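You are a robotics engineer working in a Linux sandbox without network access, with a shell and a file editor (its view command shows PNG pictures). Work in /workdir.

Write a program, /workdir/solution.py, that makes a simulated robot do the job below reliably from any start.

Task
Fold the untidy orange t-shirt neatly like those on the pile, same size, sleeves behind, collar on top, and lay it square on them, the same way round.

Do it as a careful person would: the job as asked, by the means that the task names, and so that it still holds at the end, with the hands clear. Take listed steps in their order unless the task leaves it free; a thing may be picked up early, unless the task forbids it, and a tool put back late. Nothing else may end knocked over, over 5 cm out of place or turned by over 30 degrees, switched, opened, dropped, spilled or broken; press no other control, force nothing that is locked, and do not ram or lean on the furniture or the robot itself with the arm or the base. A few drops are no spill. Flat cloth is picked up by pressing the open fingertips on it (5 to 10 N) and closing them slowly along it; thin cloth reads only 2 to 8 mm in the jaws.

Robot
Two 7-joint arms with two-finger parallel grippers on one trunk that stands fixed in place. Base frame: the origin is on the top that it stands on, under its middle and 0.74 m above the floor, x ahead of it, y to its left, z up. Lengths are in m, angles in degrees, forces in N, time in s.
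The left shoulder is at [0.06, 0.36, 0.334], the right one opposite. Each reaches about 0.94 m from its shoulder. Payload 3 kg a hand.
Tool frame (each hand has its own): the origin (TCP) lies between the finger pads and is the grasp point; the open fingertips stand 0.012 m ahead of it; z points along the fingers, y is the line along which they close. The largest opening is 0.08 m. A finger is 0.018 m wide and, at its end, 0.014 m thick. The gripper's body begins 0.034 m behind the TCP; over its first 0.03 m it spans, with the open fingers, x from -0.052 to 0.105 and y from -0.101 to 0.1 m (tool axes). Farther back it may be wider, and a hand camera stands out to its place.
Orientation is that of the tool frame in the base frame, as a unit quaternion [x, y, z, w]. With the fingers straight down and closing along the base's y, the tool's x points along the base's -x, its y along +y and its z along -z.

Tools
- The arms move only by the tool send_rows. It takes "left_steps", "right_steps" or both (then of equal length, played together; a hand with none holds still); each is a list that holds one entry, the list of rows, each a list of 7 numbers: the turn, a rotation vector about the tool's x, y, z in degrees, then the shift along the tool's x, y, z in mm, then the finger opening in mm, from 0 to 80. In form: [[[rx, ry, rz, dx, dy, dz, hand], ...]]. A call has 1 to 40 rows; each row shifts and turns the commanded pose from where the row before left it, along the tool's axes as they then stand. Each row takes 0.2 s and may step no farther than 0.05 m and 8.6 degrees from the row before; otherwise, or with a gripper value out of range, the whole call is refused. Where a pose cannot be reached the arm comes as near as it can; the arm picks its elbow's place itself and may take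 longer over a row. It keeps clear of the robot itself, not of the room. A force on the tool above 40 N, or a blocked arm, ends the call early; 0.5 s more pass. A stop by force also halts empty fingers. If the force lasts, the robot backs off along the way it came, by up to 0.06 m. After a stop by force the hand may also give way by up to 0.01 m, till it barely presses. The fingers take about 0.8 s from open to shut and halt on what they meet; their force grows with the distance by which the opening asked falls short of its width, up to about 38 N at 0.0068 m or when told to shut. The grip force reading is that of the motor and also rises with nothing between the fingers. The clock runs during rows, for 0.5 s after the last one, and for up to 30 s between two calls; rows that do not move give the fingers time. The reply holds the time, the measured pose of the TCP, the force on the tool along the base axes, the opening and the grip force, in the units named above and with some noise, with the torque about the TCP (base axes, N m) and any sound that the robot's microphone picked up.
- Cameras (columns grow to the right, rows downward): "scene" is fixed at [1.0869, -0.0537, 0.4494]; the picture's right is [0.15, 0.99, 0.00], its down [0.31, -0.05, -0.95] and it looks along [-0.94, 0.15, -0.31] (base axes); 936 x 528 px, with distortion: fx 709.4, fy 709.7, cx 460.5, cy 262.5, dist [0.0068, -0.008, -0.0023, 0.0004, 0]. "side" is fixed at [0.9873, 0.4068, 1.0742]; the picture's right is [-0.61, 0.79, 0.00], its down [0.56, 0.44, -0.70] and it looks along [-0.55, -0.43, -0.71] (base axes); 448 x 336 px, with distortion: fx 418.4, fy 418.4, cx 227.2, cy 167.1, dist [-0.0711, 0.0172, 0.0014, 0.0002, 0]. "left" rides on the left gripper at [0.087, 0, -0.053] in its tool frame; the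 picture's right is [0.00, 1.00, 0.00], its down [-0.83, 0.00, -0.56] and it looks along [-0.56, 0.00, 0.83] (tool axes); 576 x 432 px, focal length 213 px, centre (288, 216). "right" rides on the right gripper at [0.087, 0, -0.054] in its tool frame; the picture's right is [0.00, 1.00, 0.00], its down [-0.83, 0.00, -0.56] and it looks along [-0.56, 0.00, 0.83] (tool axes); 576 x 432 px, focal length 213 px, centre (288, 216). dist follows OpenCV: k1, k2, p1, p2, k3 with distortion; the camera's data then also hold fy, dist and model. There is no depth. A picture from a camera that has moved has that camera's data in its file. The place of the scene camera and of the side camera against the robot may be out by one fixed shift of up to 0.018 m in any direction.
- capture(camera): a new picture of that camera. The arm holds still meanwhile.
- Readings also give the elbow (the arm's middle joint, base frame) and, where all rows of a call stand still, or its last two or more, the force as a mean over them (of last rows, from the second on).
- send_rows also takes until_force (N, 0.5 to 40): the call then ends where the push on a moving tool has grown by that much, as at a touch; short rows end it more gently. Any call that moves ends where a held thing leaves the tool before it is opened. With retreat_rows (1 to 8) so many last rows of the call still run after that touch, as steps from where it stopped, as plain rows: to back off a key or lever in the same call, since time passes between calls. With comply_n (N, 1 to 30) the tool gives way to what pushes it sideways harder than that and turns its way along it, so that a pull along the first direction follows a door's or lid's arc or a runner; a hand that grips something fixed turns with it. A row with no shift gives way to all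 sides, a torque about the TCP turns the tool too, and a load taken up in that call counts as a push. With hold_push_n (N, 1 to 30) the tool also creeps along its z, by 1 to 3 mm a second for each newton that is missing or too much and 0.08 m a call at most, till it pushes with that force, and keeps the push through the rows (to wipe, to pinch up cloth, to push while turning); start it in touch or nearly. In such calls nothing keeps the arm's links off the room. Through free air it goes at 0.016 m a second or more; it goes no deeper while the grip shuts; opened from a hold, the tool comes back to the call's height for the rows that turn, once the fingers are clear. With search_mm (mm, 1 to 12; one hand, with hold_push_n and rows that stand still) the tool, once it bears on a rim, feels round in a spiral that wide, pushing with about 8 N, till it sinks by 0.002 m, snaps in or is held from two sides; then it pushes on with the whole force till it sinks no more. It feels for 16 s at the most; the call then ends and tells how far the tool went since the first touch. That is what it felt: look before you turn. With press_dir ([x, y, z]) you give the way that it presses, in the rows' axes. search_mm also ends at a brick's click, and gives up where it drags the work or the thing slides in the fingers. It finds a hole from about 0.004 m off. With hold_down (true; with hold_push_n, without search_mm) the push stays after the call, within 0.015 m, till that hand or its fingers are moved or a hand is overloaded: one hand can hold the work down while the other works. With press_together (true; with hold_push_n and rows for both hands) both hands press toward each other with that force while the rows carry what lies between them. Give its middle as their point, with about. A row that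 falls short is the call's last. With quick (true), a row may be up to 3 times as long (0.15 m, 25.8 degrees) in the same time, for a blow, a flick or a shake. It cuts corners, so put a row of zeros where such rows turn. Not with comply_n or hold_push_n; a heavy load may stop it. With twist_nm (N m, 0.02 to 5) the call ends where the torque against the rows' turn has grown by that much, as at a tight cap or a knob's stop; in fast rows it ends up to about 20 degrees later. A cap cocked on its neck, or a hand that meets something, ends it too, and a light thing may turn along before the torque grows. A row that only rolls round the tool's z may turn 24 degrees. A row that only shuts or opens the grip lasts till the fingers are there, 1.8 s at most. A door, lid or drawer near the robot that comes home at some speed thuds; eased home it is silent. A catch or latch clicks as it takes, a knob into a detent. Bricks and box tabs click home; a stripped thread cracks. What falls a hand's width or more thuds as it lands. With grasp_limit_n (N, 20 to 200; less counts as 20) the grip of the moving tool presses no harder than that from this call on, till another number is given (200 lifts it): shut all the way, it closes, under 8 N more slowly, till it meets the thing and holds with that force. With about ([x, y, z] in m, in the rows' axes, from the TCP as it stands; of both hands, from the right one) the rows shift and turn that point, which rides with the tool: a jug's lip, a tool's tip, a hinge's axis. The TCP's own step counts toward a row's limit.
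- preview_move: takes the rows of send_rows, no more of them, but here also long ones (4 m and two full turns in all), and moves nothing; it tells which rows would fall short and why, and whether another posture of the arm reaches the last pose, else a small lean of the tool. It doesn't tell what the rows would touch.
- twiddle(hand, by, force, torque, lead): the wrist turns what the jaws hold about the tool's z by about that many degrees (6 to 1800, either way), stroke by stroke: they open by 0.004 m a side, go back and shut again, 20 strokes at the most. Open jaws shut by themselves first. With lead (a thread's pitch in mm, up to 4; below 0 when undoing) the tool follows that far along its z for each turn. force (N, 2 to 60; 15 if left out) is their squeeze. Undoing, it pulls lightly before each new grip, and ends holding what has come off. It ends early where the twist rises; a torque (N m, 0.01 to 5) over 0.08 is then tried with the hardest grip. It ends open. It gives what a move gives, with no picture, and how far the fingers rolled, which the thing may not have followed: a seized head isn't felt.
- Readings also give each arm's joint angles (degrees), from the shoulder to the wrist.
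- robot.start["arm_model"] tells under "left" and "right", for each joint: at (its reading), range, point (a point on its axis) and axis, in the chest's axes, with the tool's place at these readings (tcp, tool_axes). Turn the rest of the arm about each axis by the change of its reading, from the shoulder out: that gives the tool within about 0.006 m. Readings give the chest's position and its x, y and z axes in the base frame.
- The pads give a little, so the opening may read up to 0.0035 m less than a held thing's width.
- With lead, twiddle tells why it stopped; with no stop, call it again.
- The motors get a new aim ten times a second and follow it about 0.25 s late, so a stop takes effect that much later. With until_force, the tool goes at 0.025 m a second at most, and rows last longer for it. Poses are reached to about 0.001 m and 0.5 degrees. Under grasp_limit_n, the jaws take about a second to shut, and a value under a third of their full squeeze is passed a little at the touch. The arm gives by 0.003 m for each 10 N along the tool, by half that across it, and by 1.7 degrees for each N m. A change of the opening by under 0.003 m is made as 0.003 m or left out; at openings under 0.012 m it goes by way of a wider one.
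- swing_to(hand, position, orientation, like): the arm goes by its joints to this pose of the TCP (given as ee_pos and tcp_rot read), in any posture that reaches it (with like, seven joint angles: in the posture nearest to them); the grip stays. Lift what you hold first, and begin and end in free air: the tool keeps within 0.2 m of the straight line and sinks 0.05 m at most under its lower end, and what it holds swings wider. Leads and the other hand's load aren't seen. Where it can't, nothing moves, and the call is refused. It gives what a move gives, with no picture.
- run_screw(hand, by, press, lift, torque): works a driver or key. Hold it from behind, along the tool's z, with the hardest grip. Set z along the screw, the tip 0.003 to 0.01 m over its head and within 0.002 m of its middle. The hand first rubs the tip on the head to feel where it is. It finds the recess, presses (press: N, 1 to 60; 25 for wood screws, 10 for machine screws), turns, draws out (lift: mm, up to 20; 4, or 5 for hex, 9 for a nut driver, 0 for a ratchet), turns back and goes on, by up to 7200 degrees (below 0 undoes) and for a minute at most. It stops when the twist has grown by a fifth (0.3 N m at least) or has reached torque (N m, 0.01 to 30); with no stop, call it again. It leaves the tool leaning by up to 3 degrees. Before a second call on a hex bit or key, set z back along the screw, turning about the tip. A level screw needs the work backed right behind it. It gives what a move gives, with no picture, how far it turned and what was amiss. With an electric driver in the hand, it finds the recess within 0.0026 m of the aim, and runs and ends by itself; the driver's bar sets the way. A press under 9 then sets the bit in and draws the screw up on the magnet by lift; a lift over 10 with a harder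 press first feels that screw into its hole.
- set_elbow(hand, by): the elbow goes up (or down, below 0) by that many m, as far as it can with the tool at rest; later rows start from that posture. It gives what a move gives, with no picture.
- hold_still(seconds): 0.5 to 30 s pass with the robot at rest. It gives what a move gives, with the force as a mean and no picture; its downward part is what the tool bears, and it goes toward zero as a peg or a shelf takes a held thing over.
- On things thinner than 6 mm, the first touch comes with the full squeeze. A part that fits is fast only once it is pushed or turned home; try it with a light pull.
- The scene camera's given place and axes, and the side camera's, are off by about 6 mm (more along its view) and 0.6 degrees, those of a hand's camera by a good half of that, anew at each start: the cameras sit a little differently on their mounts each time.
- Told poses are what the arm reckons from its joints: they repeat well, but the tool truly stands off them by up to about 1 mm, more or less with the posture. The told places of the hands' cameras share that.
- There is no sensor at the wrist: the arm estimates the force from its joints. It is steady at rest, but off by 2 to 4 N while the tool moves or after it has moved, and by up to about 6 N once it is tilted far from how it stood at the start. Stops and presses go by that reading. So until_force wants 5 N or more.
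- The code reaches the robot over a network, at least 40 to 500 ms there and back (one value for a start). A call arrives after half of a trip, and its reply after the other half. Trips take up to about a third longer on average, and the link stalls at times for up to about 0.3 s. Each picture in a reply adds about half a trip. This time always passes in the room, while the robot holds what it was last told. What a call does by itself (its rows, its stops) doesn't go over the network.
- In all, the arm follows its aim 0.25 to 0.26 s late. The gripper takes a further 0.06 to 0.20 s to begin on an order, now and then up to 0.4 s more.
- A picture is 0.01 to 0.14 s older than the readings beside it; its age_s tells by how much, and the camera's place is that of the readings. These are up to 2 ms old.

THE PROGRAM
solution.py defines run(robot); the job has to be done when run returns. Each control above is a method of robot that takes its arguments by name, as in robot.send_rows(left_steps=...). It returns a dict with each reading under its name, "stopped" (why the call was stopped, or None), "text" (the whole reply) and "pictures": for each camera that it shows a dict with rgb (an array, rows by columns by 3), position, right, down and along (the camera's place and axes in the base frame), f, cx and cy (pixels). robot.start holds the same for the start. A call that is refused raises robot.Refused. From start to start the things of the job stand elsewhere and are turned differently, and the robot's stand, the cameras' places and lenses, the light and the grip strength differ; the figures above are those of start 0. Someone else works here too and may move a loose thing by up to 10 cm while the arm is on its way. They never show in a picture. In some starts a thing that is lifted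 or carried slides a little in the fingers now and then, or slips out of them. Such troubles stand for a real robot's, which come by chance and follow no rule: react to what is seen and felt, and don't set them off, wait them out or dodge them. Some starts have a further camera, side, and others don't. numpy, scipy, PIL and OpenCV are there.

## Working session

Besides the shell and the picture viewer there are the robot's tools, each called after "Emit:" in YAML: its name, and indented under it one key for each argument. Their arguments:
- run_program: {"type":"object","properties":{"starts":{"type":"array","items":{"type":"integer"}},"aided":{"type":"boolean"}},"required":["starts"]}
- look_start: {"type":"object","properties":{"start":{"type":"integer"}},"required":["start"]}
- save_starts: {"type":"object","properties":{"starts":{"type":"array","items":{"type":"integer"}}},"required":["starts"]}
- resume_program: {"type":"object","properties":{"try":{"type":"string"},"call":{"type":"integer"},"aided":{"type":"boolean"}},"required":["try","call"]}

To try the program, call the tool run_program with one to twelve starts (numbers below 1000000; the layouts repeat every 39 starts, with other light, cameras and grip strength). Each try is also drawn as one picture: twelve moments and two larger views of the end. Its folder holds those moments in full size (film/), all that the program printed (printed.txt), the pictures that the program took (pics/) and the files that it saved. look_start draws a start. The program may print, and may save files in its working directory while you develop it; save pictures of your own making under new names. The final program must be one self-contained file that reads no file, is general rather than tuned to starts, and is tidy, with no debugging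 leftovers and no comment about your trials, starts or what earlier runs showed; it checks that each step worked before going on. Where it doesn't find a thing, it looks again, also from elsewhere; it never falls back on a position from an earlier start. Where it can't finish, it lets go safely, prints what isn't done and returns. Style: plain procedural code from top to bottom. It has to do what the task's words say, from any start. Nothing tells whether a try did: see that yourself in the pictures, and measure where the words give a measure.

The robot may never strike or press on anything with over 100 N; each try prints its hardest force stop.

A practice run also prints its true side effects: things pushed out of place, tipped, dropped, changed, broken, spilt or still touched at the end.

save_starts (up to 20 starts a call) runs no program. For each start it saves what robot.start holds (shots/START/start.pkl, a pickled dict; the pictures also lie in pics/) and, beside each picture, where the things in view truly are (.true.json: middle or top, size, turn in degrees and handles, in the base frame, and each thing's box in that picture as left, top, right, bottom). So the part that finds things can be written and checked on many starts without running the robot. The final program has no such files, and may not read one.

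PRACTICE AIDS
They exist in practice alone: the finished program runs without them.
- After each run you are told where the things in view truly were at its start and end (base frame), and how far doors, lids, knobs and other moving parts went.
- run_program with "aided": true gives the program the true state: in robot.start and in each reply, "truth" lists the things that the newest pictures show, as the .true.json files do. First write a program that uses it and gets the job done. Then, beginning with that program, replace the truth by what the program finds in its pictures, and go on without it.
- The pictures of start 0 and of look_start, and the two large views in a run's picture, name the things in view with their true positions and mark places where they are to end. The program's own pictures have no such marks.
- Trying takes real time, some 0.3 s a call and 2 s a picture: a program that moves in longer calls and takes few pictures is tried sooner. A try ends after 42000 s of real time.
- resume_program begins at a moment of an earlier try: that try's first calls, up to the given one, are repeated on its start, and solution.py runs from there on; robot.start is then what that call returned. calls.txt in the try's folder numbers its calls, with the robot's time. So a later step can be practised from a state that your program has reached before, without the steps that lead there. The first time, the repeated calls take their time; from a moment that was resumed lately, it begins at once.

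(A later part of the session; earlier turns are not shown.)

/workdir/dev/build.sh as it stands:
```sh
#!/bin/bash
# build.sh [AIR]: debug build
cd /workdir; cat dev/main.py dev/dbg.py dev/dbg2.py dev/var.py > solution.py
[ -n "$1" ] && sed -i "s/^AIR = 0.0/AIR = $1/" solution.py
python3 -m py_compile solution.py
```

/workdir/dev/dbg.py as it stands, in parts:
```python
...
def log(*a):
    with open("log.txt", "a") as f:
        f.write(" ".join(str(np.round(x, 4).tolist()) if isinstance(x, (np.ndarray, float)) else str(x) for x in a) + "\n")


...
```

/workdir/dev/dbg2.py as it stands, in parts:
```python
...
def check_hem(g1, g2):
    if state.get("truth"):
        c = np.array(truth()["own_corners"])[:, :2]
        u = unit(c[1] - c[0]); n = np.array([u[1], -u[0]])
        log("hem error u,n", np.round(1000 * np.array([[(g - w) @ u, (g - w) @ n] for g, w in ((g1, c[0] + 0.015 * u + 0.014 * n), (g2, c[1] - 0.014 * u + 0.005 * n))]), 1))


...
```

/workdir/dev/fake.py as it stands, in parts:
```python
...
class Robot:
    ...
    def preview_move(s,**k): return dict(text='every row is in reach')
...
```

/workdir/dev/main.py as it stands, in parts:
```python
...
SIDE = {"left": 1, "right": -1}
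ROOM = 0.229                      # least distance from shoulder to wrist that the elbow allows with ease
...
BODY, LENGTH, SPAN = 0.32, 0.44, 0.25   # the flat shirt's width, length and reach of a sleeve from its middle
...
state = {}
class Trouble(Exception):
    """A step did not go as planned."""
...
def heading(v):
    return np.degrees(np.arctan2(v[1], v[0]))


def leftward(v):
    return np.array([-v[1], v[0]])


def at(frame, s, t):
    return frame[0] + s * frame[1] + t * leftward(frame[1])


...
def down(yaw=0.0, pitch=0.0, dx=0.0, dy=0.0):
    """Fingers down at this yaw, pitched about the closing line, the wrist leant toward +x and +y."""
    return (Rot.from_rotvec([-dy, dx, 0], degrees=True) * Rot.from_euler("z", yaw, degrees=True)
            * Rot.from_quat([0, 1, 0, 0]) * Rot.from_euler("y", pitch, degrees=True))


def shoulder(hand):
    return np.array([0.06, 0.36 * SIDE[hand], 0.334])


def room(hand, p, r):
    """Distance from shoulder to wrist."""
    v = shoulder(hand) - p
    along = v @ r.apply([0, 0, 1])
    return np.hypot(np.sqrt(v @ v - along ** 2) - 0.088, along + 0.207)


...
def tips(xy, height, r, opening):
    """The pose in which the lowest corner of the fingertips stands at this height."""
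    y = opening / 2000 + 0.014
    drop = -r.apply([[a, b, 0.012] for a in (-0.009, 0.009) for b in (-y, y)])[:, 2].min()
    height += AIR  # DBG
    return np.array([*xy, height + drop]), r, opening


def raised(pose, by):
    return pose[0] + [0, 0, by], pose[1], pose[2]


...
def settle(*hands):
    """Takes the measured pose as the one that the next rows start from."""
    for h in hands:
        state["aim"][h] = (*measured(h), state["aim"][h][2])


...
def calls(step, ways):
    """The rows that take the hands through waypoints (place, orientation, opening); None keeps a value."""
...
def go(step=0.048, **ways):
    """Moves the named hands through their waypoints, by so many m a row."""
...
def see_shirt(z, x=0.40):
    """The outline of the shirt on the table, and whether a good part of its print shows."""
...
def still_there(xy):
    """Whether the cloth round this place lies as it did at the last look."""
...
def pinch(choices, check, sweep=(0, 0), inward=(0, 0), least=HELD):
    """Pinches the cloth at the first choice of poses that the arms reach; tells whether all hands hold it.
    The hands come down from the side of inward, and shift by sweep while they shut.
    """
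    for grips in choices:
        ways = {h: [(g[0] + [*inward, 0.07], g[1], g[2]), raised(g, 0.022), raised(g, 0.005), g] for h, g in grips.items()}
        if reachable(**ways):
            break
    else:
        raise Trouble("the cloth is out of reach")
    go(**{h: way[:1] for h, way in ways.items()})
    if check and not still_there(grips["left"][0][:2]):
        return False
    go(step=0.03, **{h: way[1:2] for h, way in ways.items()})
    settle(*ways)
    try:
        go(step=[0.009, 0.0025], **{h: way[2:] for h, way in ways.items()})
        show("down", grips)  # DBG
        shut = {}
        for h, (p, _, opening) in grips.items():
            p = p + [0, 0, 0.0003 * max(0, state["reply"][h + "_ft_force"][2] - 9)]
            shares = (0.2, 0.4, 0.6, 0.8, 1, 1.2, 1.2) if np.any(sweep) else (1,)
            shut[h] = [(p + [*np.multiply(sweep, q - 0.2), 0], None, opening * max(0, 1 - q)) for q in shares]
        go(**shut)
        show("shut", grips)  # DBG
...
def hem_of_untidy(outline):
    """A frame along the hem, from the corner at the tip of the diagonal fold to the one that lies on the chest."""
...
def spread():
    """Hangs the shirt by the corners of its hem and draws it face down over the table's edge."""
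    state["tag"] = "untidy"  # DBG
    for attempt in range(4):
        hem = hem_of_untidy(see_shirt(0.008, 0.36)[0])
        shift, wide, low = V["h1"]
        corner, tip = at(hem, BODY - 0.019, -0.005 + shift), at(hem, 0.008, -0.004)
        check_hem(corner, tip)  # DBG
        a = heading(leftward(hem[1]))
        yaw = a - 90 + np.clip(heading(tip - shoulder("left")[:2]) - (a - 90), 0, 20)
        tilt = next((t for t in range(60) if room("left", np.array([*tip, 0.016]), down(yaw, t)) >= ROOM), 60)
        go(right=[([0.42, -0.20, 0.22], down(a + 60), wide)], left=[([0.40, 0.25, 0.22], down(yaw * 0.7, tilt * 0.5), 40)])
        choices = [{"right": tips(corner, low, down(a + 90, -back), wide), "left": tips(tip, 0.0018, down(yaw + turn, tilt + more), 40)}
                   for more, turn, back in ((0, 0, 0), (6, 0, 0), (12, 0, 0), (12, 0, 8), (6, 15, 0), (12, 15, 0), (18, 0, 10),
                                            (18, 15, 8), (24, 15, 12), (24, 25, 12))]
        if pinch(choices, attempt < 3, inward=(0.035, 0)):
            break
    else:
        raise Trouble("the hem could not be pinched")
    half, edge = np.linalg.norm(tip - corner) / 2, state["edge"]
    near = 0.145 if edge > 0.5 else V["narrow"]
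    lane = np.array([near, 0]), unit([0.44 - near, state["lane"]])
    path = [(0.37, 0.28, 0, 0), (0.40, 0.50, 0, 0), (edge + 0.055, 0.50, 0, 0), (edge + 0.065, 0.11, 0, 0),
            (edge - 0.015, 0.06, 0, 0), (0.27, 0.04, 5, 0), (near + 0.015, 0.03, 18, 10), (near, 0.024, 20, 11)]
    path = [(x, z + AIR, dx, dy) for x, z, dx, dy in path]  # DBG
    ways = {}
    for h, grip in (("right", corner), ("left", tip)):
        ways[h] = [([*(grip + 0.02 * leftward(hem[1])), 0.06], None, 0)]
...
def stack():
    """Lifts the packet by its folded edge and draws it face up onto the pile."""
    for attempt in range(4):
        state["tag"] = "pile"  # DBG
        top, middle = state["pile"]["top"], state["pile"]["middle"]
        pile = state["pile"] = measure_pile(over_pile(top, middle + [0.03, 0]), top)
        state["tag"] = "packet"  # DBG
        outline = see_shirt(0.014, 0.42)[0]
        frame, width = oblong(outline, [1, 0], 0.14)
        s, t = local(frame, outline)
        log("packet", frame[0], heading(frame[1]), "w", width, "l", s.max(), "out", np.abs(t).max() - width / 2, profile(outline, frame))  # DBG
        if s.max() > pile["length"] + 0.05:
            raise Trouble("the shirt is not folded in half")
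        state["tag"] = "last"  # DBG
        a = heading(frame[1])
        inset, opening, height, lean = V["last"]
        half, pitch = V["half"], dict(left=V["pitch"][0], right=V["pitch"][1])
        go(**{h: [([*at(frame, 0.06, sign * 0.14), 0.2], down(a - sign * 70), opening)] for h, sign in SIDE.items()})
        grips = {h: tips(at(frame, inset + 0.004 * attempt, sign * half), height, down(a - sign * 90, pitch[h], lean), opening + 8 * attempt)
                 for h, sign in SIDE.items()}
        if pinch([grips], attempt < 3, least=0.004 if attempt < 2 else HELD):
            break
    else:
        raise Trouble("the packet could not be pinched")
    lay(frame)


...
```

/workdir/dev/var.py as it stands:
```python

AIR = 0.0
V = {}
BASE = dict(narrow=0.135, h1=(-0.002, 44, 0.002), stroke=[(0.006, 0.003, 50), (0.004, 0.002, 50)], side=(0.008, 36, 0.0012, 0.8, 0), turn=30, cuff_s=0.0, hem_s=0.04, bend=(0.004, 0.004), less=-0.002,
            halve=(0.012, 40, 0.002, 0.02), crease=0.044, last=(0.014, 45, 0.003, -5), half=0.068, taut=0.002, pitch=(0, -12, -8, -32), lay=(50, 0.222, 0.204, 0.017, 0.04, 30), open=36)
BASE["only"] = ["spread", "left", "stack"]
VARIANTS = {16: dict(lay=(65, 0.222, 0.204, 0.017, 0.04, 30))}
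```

View /workdir/v/a.png

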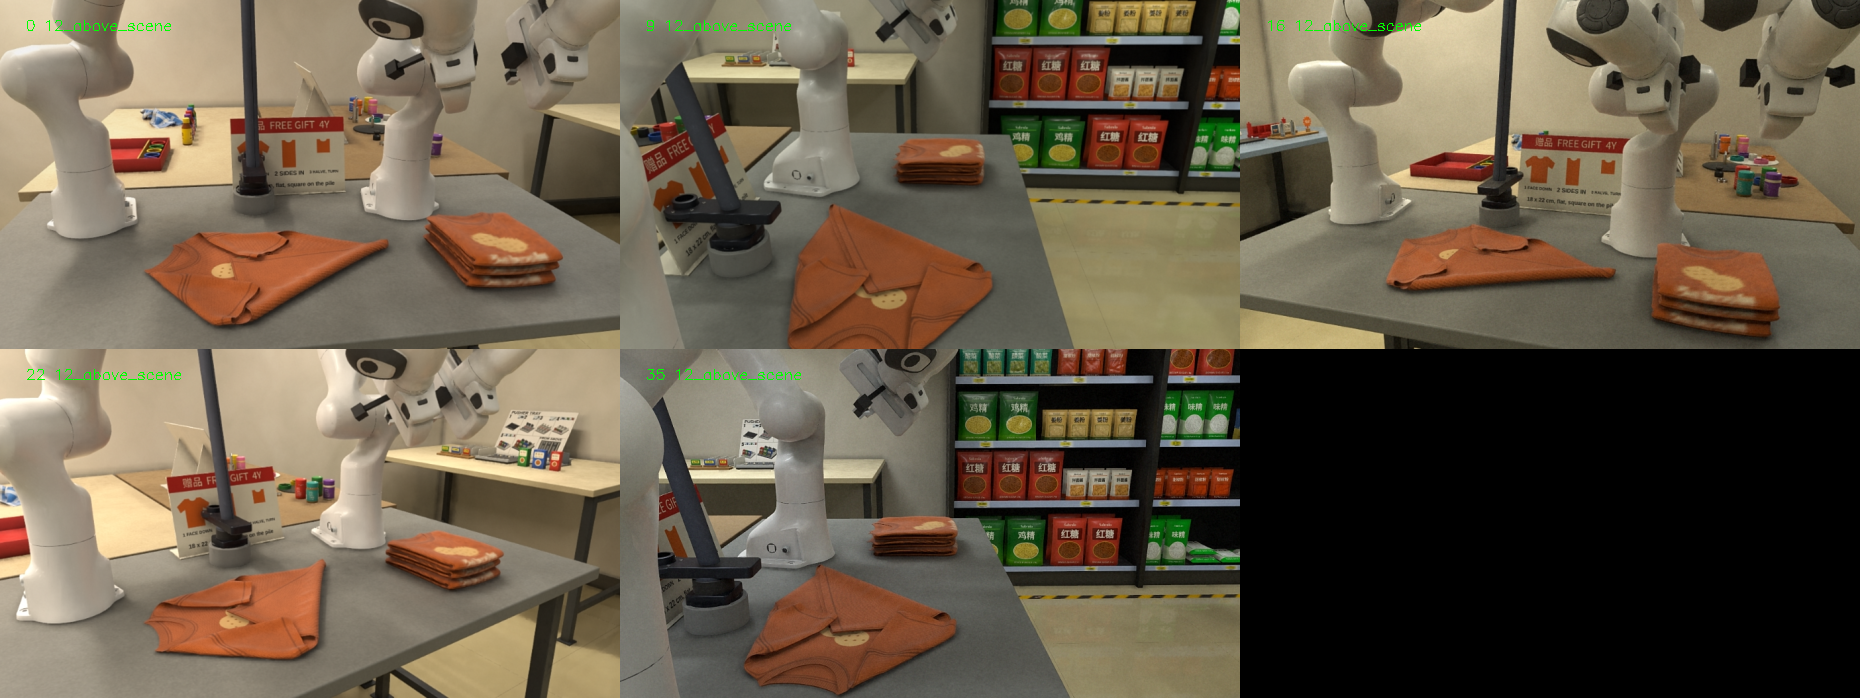

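```bash
cd /workdir; cat >> dev/dbg2.py <<'E'
        if step == "grid": grid()


def grid():
    state["tag"] = "untidy"
    hem = hem_of_untidy(see_shirt(0.008, 0.36)[0])
    corner, tip = at(hem, BODY - 0.019, -0.007), at(hem, 0.008, -0.004)
    a = heading(leftward(hem[1]))
    go(right=[([0.42, -0.20, 0.22], down(a + 60), 44)], left=[([0.40, 0.25, 0.22], down((a - 90) * 0.7, 15), 40)])
    log("a", a, "from shoulder", heading(tip - shoulder("left")[:2]), np.linalg.norm(tip - shoulder("left")[:2]))
    for back in (0, 10, 18):
        for turn in (-30, -20, -10, 0, 10, 20):
            row = []
            for tilt in (26, 32, 38, 44, 50, 56):
                grips = {"right": tips(corner, 0.002, down(a + 90, -back), 44), "left": tips(tip, 0.0018, down(a - 90 + turn, tilt), 40)}
                ways = {h: [(g[0] + [0.02, -0.02, 0.06], g[1], g[2]), raised(g, 0.022), raised(g, 0.005), g] for h, g in grips.items()}
                text = state["robot"].preview_move(**next(calls(0.048, ways))[1])["text"]
                import re
                ms = re.findall(r"(left|right) hand would fall short: row ([\d, ]+) \(row \d+: (.*?); short by ([\d.]+) m", text)
                row.append("+".join(h[0] + ("B" if "body" in w else "O" if "other" in w else "?") + str(int(1000 * float(d))) + "@" + r.split(",")[0] for h, r, w, d in ms) or ("ok" if "fall short" not in text else "x"))
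            log("grid", back, turn, "".join("%-18s" % r for r in row))
    log("tilt by room", [next(t for t in range(60) if room("left", np.array([*tip, 0.016]), down(a - 90 + turn, t)) >= ROOM) for turn in (-30, -20, -10, 0, 10, 20)])
E
sed -i 's/^BASE\["only"\].*/BASE["only"] = ["grid"]/' dev/var.py; dev/build.sh
```

```text
(no output)
```

Emit:
run_program:
  starts: [21,35]
  aided: true

```text
start 21: the program ran to its end; ended at 42 s after 119 calls; force stops 0; side effects: none; picture: runs/015_start21/film.png
truly, at the start (base frame, m): orange t-shirt middle [0.225, 0.024, 0.006], its own corners (two of the hem, then the upper outer ends) [[0.222, -0.038, 0.013], [0.073, 0.247, 0.013], [0.211, -0.001, 0.017], [0.306, 0.037, 0.021]], the middle of its top edge [0.231, -0.163, 0.002], 60% lying open; folded orange t-shirt middle [0.273, 0.482, 0.052], turned 90.0 degrees; folded orange t-shirt middle [0.26, 0.483, 0.031], turned 91.0 degrees; folded orange t-shirt middle [0.269, 0.48, 0.01], turned 89.0 degrees
truly, at the end (base frame, m): orange t-shirt middle [0.225, 0.024, 0.006], its own corners (two of the hem, then the upper outer ends) [[0.222, -0.038, 0.013], [0.073, 0.247, 0.013], [0.211, -0.001, 0.017], [0.306, 0.037, 0.021]], the middle of its top edge [0.231, -0.163, 0.002], 60% lying open; folded orange t-shirt middle [0.273, 0.482, 0.052], turned 90.0 degrees; folded orange t-shirt middle [0.26, 0.483, 0.031], turned 91.0 degrees; folded orange t-shirt middle [0.269, 0.48, 0.01], turned 89.0 degrees

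start 35: the program ran to its end; ended at 25 s after 119 calls; force stops 0; side effects: none; picture: runs/015_start35/film.png
truly, at the start (base frame, m): orange t-shirt middle [0.22, -0.003, 0.006], its own corners (two of the hem, then the upper outer ends) [[0.205, -0.063, 0.013], [0.115, 0.246, 0.013], [0.201, -0.024, 0.017], [0.302, -0.006, 0.021]], the middle of its top edge [0.189, -0.187, 0.002], 61% lying open; folded orange t-shirt middle [0.323, 0.432, 0.052], turned 90.0 degrees; folded orange t-shirt middle [0.31, 0.433, 0.031], turned 91.0 degrees; folded orange t-shirt middle [0.319, 0.43, 0.01], turned 89.0 degrees
truly, at the end (base frame, m): orange t-shirt middle [0.22, -0.003, 0.006], its own corners (two of the hem, then the upper outer ends) [[0.205, -0.063, 0.013], [0.115, 0.246, 0.013], [0.201, -0.024, 0.017], [0.302, -0.006, 0.021]], the middle of its top edge [0.189, -0.187, 0.002], 61% lying open; folded orange t-shirt middle [0.323, 0.432, 0.052], turned 90.0 degrees; folded orange t-shirt middle [0.31, 0.433, 0.031], turned 91.0 degrees; folded orange t-shirt middle [0.319, 0.43, 0.01], turned 89.0 degrees
```

```bash
cd /workdir; for k in 21 35; do grep -E '^(a |grid|tilt|CRASH|NOT)' runs/015_start$k/log.txt; done
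```

```text
a 29.9602 from shoulder -79.1942 0.1248
grid 0 -30 lB18@11           lB16@10           lB16@9            lB16@8            lB9@9             ok                
grid 0 -20 lB18@10           lB18@9            lB18@8            lB16@8            lB6@8             ok                
grid 0 -10 lB18@9            lB18@8            lB18@8            lB16@8            lB9@8             ok                
grid 0 0 lB16@8            lB16@8            lB16@8            lB16@8            lB10@8            ok                
grid 0 10 lB13@8            lB15@8            lB15@8            lB15@8            lB13@8            lB13@8            
grid 0 20 lB19@8            lB21@8            lB21@8            lB21@8            lB22@8            lB21@8            
grid 10 -30 lO13@10           lO13@9            lO13@8            lO13@7            lO32@8            lO32@8            
grid 10 -20 lO18@9            lO13@8            lO13@7            lO13@7            lO25@7            lO25@7            
grid 10 -10 ok                ok                ok                lO13@7            lO13@7            lO13@7            
grid 10 0 ok                lO7@7             lO37@8            lO4@7             lO10@7            lO25@8            
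grid 10 10 lO37@8            lO25@8            lO13@8            lB15@8            lB13@8            lO13@8            
grid 10 20 lO13@8            lB21@8            lB21@8            lB21@8            lB22@8            lO13@8            
grid 18 -30 lB18@11           lB16@10           lB16@9            lB16@8            lB9@9             ok                
grid 18 -20 lB13@10           lB13@9            lB13@8            lB13@8            lB6@8             ok                
grid 18 -10 lB13@9            lO37@8            lO37@8            ok                lO13@7            lO13@7            
grid 18 0 lO37@8            lO37@8            lO37@8            ok                ok                ok                
grid 18 10 lO37@8            lO25@8            lO25@8            lO13@8            lB13@8            lB13@8            
grid 18 20 lO25@8            lO13@8            lB13@8            lB21@8            lB22@8            lB21@8            
tilt by room [44, 44, 44, 45, 46, 47]
a 17.9765 from shoulder -62.6004 0.1416
grid 0 -30 ok                ok                ok                ok                ok                ok                
grid 0 -20 ok                lB6@10            lB15@9            ok                ok                ok                
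grid 0 -10 lB7@8             lB7@8             lB9@8             ok                ok                ok                
grid 0 0 lB12@8            lB13@8            lB12@8            ok                ok                ok                
grid 0 10 lB10@8            lB10@8            lB9@8             ok                ok                ok                
grid 0 20 lB13@8            lB12@8            lB12@8            ok                ok                ok                
grid 10 -30 lO37@11           lO37@10           lO37@9            ok                ok                ok                
grid 10 -20 lO25@9            lO37@9            lO37@8            ok                lO12@7            lO14@8            
grid 10 -10 lO25@8            lO25@8            lO25@8            ok                ok                lO13@7            
grid 10 0 lO13@8            lO13@8            lO13@8            lO25@8            lO37@8            lO13@8            
grid 10 10 ok                ok                ok                ok                lO9@9             ok                
grid 10 20 lB13@8            lB12@8            lB12@8            ok                ok                ok                
grid 18 -30 ok                ok                ok                ok                ok                ok                
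grid 18 -20 ok                lB6@10            lB15@9            ok                ok                ok                
grid 18 -10 lO13@8            lO25@8            ok                ok                lO12@7            r?43@8            
grid 18 0 lO13@8            lO13@8            lO25@8            ok                ok                ok                
grid 18 10 ok                ok                ok                lO25@8            lO25@8            ok                
grid 18 20 lB13@8            lB12@8            lB12@8            ok                ok                ok                
tilt by room [44, 42, 41, 40, 40, 40]
```

```bash
cd /workdir; python3 - <<'E'
s=open('dev/main.py').read()

s=s.replace('''    go(**{h: way[:1] for h, way in ways.items()})
    if check and not still_there(grips["left"][0][:2]):
        return False
    go(step=0.03, **{h: way[1:2] for h, way in ways.items()})
    settle(*ways)
    try:
        go(step=[0.009''','''    try:
        go(**{h: way[:1] for h, way in ways.items()})
        if check and not still_there(grips["left"][0][:2]):
            return False
        go(step=0.03, **{h: way[1:2] for h, way in ways.items()})
        settle(*ways)
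        go(step=[0.009''')

a=s.index('        shift, wide, low = V["h1"]')
b=s.index('    half, edge = np.linalg.norm(tip - corner) / 2')
s=s[:a]+'''        shift, wide, low = V["h1"]
        corner, tip = at(hem, BODY - 0.019, -0.005 + shift), at(hem, 0.008, -0.004)
        check_hem(corner, tip)  # DBG
        a = heading(hem[1])
        yaw = np.clip(heading(tip - shoulder("left")[:2]), a - 20, a + 20)
        tilt = next((t for t in range(60) if room("left", np.array([*tip, 0.016]), down(yaw, t)) >= ROOM), 60)
        go(right=[([0.42, -0.20, 0.22], down(a + 150), wide)], left=[([0.40, 0.25, 0.22], down(yaw * 0.7, tilt * 0.5), 40)])
        choices = [{"right": tips(corner, low, down(a + 180), wide), "left": tips(tip + along * hem[1], 0.0018, down(yaw, tilt + more), 40)}
                   for more, along in ((0, 0), (5, 0.002), (8, 0.007), (11, 0.010), (13, 0.015), (15, 0.020))]
        if pinch(choices[attempt:], attempt < 3, inward=(0.02, -0.02)):
            break
    else:
        raise Trouble("the hem could not be pinched")
    corner, tip = (state["aim"][h][0][:2] for h in ("right", "left"))
'''+s[b:]

s=s.replace('''        half, pitch = V["half"], dict(left=V["pitch"][0], right=V["pitch"][1])
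''','''        half, pitch = V["half"], dict(left=V["pitch"][0], right=V["pitch"][1])
''')
s=s.replace('''        grips = {h: tips(at(frame, inset + 0.004 * attempt, sign * half), height, down(a - sign * 90, pitch[h], lean), opening + 8 * attempt)
                 for h, sign in SIDE.items()}
        if pinch([grips], attempt < 3''','''        choices = [{h: tips(at(frame, inset + 0.004 * attempt, sign * half), height, down(a - sign * 90, pitch[h] - more, lean), opening + 8 * attempt)
                    for h, sign in SIDE.items()} for more in (0, 4, 8)]
        if pinch(choices, attempt < 3''')
open('dev/main.py','w').write(s)
E
cat > dev/var.py <<'E'

AIR = 0.0
V = {}
BASE = dict(narrow=0.135, h1=(-0.002, 44, 0.002), stroke=[(0.006, 0.003, 50), (0.004, 0.002, 50)], side=(0.008, 36, 0.0012, 0.8, 0), turn=30, cuff_s=0.0, hem_s=0.04, bend=(0.004, 0.004), less=-0.002,
            halve=(0.012, 40, 0.002, 0.02), crease=0.044, last=(0.014, 45, 0.003, -5), half=0.068, taut=0.002, pitch=(-6, -12, -8, -32), lay=(50, 0.222, 0.204, 0.017, 0.04, 30), open=36)
VARIANTS = {16: dict(lay=(65, 0.222, 0.204, 0.017, 0.04, 30)), 21: dict(narrow=0.125, lay=(65, 0.222, 0.204, 0.017, 0.04, 30)), 18: {}, 22: {},
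    3: dict(last=(0.012, 40, 0.002, -5), h1=(-0.004, 44, 0.002)), 9: dict(last=(0.016, 50, 0.003, -5), lay=(50, 0.228, 0.204, 0.023, 0.04, 30)),
    23: dict(half=0.075, taut=0.004, cuff_s=0.004), 30: dict(lay=(50, 0.232, 0.19, 0.017, 0.04, 30), h1=(-0.002, 44, 0.004)), 33: dict(lay=(50, 0.222, 0.204, 0.017, 0.03, 30), open=26, turn=20),
    37: dict(lay=(50, 0.232, 0.204, 0.017, 0.04, 40), crease=0.054), 10: dict(crease=0.054, h1=(-0.004, 40, 0.003), taut=0.005), 28: dict(half=0.072, last=(0.010, 40, 0.002, -10))}
E
dev/build.sh
```

```text
(no output)
```

Emit:
run_program:
  starts: [3,9,10,16,18,21,22,23,28,30,33,37]
  aided: true

```text
start 3: the program ran to its end; ended at 183 s after 89 calls; force stops 0; side effects: none; picture: runs/016_start3/film.png
truly, at the start (base frame, m): orange t-shirt middle [0.251, -0.003, 0.006], its own corners (two of the hem, then the upper outer ends) [[0.229, -0.061, 0.013], [0.176, 0.256, 0.013], [0.23, -0.023, 0.017], [0.333, -0.016, 0.021]], the middle of its top edge [0.199, -0.183, 0.002], 60% lying open; folded orange t-shirt middle [0.323, 0.432, 0.052], turned 90.0 degrees; folded orange t-shirt middle [0.31, 0.433, 0.031], turned 91.0 degrees; folded orange t-shirt middle [0.319, 0.43, 0.01], turned 89.0 degrees
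truly, at the end (base frame, m): orange t-shirt middle [0.333, 0.437, 0.076], its own corners (two of the hem, then the upper outer ends) [[0.218, 0.368, 0.07], [0.224, 0.483, 0.068], [0.306, 0.382, 0.071], [0.316, 0.498, 0.086]], the middle of its top edge [0.223, 0.444, 0.067], 26% lying open; folded orange t-shirt middle [0.323, 0.432, 0.052], turned 90.0 degrees; folded orange t-shirt middle [0.31, 0.433, 0.031], turned 91.0 degrees; folded orange t-shirt middle [0.319, 0.43, 0.01], turned 89.0 degrees
The shirt lies folded on the pile.

start 9: the program ran to its end; ended at 45 s after 22 calls; force stops 0; side effects: none; picture: runs/016_start9/film.png
truly, at the start (base frame, m): orange t-shirt middle [0.247, -0.031, 0.006], its own corners (two of the hem, then the upper outer ends) [[0.241, -0.093, 0.013], [0.103, 0.198, 0.013], [0.232, -0.055, 0.017], [0.328, -0.021, 0.021]], the middle of its top edge [0.245, -0.218, 0.002], 60% lying open; folded orange t-shirt middle [0.323, 0.432, 0.052], turned 90.0 degrees; folded orange t-shirt middle [0.31, 0.433, 0.031], turned 91.0 degrees; folded orange t-shirt middle [0.319, 0.43, 0.01], turned 89.0 degrees
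truly, at the end (base frame, m): orange t-shirt middle [0.207, -0.102, 0.011], its own corners (two of the hem, then the upper outer ends) [[0.12, -0.159, 0.017], [0.117, 0.147, 0.01], [0.134, -0.116, 0.001], [0.374, -0.219, 0.011]], the middle of its top edge [0.249, -0.196, 0.016], 37% lying open
Not done: the shirt does not lie open and face down

start 10: the program ran to its end; ended at 46 s after 22 calls; force stops 0; side effects: none; picture: runs/016_start10/film.png
truly, at the start (base frame, m): orange t-shirt middle [0.331, -0.025, 0.006], its own corners (two of the hem, then the upper outer ends) [[0.305, -0.082, 0.013], [0.272, 0.238, 0.013], [0.309, -0.043, 0.017], [0.411, -0.043, 0.021]], the middle of its top edge [0.268, -0.201, 0.002], 60% lying open; folded orange t-shirt middle [0.323, 0.432, 0.052], turned 90.0 degrees; folded orange t-shirt middle [0.31, 0.433, 0.031], turned 91.0 degrees; folded orange t-shirt middle [0.319, 0.43, 0.01], turned 89.0 degrees
truly, at the end (base frame, m): orange t-shirt middle [0.238, -0.086, 0.012], its own corners (two of the hem, then the upper outer ends) [[0.131, -0.161, 0.019], [0.127, 0.15, 0.019], [0.123, -0.134, 0.003], [0.356, -0.222, 0.007]], the middle of its top edge [0.336, -0.189, 0.001], 44% lying open
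Not done: the shirt does not lie open and face down

start 16: the program ran to its end; ended at 200 s after 99 calls; force stops 0; side effects: none; picture: runs/016_start16/film.png
truly, at the start (base frame, m): orange t-shirt middle [0.239, 0.05, 0.006], its own corners (two of the hem, then the upper outer ends) [[0.203, -0.001, 0.013], [0.232, 0.32, 0.013], [0.214, 0.036, 0.017], [0.315, 0.017, 0.021]], the middle of its top edge [0.144, -0.111, 0.002], 60% lying open; folded orange t-shirt middle [0.273, 0.482, 0.052], turned 90.0 degrees; folded orange t-shirt middle [0.26, 0.483, 0.031], turned 91.0 degrees; folded orange t-shirt middle [0.269, 0.48, 0.01], turned 89.0 degrees
truly, at the end (base frame, m): orange t-shirt middle [0.305, 0.487, 0.075], its own corners (two of the hem, then the upper outer ends) [[0.193, 0.454, 0.071], [0.193, 0.53, 0.069], [0.303, 0.43, 0.079], [0.299, 0.525, 0.074]], the middle of its top edge [0.194, 0.504, 0.07], 26% lying open; folded orange t-shirt middle [0.273, 0.482, 0.052], turned 90.0 degrees; folded orange t-shirt middle [0.26, 0.483, 0.031], turned 91.0 degrees; folded orange t-shirt middle [0.269, 0.48, 0.01], turned 89.0 degrees
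Pinching again: a pose is out of reach
The shirt lies folded on the pile.

start 18: the program ran to its end; ended at 173 s after 89 calls; force stops 0; side effects: none; picture: runs/016_start18/film.png
truly, at the start (base frame, m): orange t-shirt middle [0.305, -0.117, 0.006], its own corners (two of the hem, then the upper outer ends) [[0.292, -0.178, 0.013], [0.187, 0.126, 0.013], [0.287, -0.14, 0.017], [0.387, -0.117, 0.021]], the middle of its top edge [0.283, -0.303, 0.002], 60% lying open; folded orange t-shirt middle [0.323, 0.332, 0.052], turned 90.0 degrees; folded orange t-shirt middle [0.31, 0.333, 0.031], turned 91.0 degrees
truly, at the end (base frame, m): orange t-shirt middle [0.34, 0.333, 0.074], its own corners (two of the hem, then the upper outer ends) [[0.217, 0.295, 0.072], [0.226, 0.384, 0.073], [0.308, 0.278, 0.072], [0.334, 0.391, 0.076]], the middle of its top edge [0.238, 0.307, 0.074], 27% lying open; folded orange t-shirt middle [0.323, 0.332, 0.052], turned 90.0 degrees; folded orange t-shirt middle [0.31, 0.333, 0.031], turned 91.0 degrees; folded orange t-shirt middle [0.319, 0.33, 0.01], turned 89.0 degrees
The shirt lies folded on the pile.

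start 21: the program ran to its end; ended at 51 s after 24 calls; force stops 0; side effects: none; picture: runs/016_start21/film.png
truly, at the start (base frame, m): orange t-shirt middle [0.225, 0.024, 0.006], its own corners (two of the hem, then the upper outer ends) [[0.222, -0.038, 0.013], [0.073, 0.247, 0.013], [0.211, -0.001, 0.017], [0.306, 0.037, 0.021]], the middle of its top edge [0.231, -0.163, 0.002], 60% lying open; folded orange t-shirt middle [0.273, 0.482, 0.052], turned 90.0 degrees; folded orange t-shirt middle [0.26, 0.483, 0.031], turned 91.0 degrees; folded orange t-shirt middle [0.269, 0.48, 0.01], turned 89.0 degrees
truly, at the end (base frame, m): orange t-shirt middle [0.2, -0.097, 0.01], its own corners (two of the hem, then the upper outer ends) [[0.102, -0.157, 0.013], [0.104, 0.149, 0.009], [0.341, -0.105, 0.005], [0.367, -0.165, 0.006]], the middle of its top edge [0.233, -0.187, 0.01], 40% lying open
Not done: the shirt does not lie open and face down

start 22: the program ran to its end; ended at 45 s after 22 calls; force stops 0; side effects: none; picture: runs/016_start22/film.png
truly, at the start (base frame, m): orange t-shirt middle [0.275, -0.073, 0.006], its own corners (two of the hem, then the upper outer ends) [[0.265, -0.134, 0.013], [0.148, 0.166, 0.013], [0.258, -0.096, 0.017], [0.357, -0.069, 0.021]], the middle of its top edge [0.261, -0.26, 0.002], 60% lying open; folded orange t-shirt middle [0.323, 0.382, 0.052], turned 90.0 degrees; folded orange t-shirt middle [0.31, 0.383, 0.031], turned 91.0 degrees; folded orange t-shirt middle [0.319, 0.38, 0.01], turned 89.0 degrees
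truly, at the end (base frame, m): orange t-shirt middle [0.208, -0.107, 0.011], its own corners (two of the hem, then the upper outer ends) [[0.112, -0.157, 0.021], [0.133, 0.152, 0.018], [0.343, -0.119, 0.005], [0.364, -0.206, 0.011]], the middle of its top edge [0.23, -0.204, 0.025], 39% lying open
Not done: the shirt does not lie open and face down

start 23: the program ran to its end; ended at 47 s after 22 calls; force stops 0; side effects: none; picture: runs/016_start23/film.png
truly, at the start (base frame, m): orange t-shirt middle [0.275, -0.041, 0.006], its own corners (two of the hem, then the upper outer ends) [[0.23, -0.084, 0.013], [0.319, 0.225, 0.013], [0.248, -0.05, 0.017], [0.343, -0.088, 0.021]], the middle of its top edge [0.151, -0.181, 0.002], 60% lying open; folded orange t-shirt middle [0.323, 0.432, 0.052], turned 90.0 degrees; folded orange t-shirt middle [0.31, 0.433, 0.031], turned 91.0 degrees; folded orange t-shirt middle [0.319, 0.43, 0.01], turned 89.0 degrees
truly, at the end (base frame, m): orange t-shirt middle [0.216, -0.103, 0.01], its own corners (two of the hem, then the upper outer ends) [[0.125, -0.162, 0.021], [0.127, 0.149, 0.024], [0.349, -0.098, 0.007], [0.382, -0.184, 0.01]], the middle of its top edge [0.24, -0.215, 0.022], 39% lying open
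Not done: the shirt does not lie open and face down

start 28: the program ran to its end; ended at 42 s after 22 calls; force stops 0; side effects: none; picture: runs/016_start28/film.png
truly, at the start (base frame, m): orange t-shirt middle [0.249, -0.083, 0.006], its own corners (two of the hem, then the upper outer ends) [[0.215, -0.134, 0.013], [0.235, 0.187, 0.013], [0.224, -0.097, 0.017], [0.326, -0.114, 0.021]], the middle of its top edge [0.158, -0.246, 0.002], 60% lying open
truly, at the end (base frame, m): orange t-shirt middle [0.207, -0.105, 0.011], its own corners (two of the hem, then the upper outer ends) [[0.111, -0.158, 0.02], [0.137, 0.152, 0.023], [0.342, -0.123, 0.005], [0.359, -0.22, 0.007]], the middle of its top edge [0.221, -0.207, 0.019], 38% lying open
Not done: the shirt does not lie open and face down

start 30: the program ran to its end; ended at 45 s after 22 calls; force stops 0; side effects: none; picture: runs/016_start30/film.png
truly, at the start (base frame, m): orange t-shirt middle [0.326, 0.023, 0.006], its own corners (two of the hem, then the upper outer ends) [[0.301, -0.034, 0.013], [0.265, 0.286, 0.013], [0.304, 0.004, 0.017], [0.406, 0.005, 0.021]], the middle of its top edge [0.264, -0.154, 0.002], 60% lying open; folded orange t-shirt middle [0.323, 0.432, 0.052], turned 90.0 degrees; folded orange t-shirt middle [0.31, 0.433, 0.031], turned 91.0 degrees; folded orange t-shirt middle [0.319, 0.43, 0.01], turned 89.0 degrees
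truly, at the end (base frame, m): orange t-shirt middle [0.224, -0.096, 0.011], its own corners (two of the hem, then the upper outer ends) [[0.122, -0.161, 0.014], [0.117, 0.148, 0.011], [0.363, -0.091, 0.004], [0.382, -0.155, 0.012]], the middle of its top edge [0.263, -0.139, 0.001], 37% lying open
Not done: the shirt does not lie open and face down

start 33: the program ran to its end; ended at 44 s after 22 calls; force stops 0; side effects: none; picture: runs/016_start33/film.png
truly, at the start (base frame, m): orange t-shirt middle [0.307, 0.033, 0.006], its own corners (two of the hem, then the upper outer ends) [[0.281, -0.023, 0.013], [0.248, 0.297, 0.013], [0.285, 0.015, 0.017], [0.387, 0.015, 0.021]], the middle of its top edge [0.243, -0.143, 0.002], 60% lying open; folded orange t-shirt middle [0.323, 0.432, 0.052], turned 90.0 degrees; folded orange t-shirt middle [0.31, 0.433, 0.031], turned 91.0 degrees; folded orange t-shirt middle [0.319, 0.43, 0.01], turned 89.0 degrees
truly, at the end (base frame, m): orange t-shirt middle [0.224, -0.097, 0.01], its own corners (two of the hem, then the upper outer ends) [[0.125, -0.16, 0.009], [0.123, 0.15, 0.009], [0.368, -0.095, 0.004], [0.38, -0.14, 0.019]], the middle of its top edge [0.266, -0.2, 0.011], 40% lying open
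Not done: the shirt does not lie open and face down

start 37: the program ran to its end; ended at 41 s after 22 calls; force stops 0; side effects: none; picture: runs/016_start37/film.png
truly, at the start (base frame, m): orange t-shirt middle [0.311, 0.019, 0.006], its own corners (two of the hem, then the upper outer ends) [[0.29, -0.04, 0.013], [0.232, 0.277, 0.013], [0.291, -0.001, 0.017], [0.393, 0.007, 0.021]], the middle of its top edge [0.262, -0.162, 0.002], 61% lying open; folded orange t-shirt middle [0.323, 0.432, 0.052], turned 90.0 degrees; folded orange t-shirt middle [0.31, 0.433, 0.031], turned 91.0 degrees; folded orange t-shirt middle [0.319, 0.43, 0.01], turned 89.0 degrees
truly, at the end (base frame, m): orange t-shirt middle [0.244, -0.081, 0.013], its own corners (two of the hem, then the upper outer ends) [[0.123, -0.16, 0.009], [0.123, 0.151, 0.016], [0.301, -0.093, 0.024], [0.324, -0.211, 0.001]], the middle of its top edge [0.326, -0.148, 0.002], 45% lying open
Not done: the shirt does not lie open and face down
```

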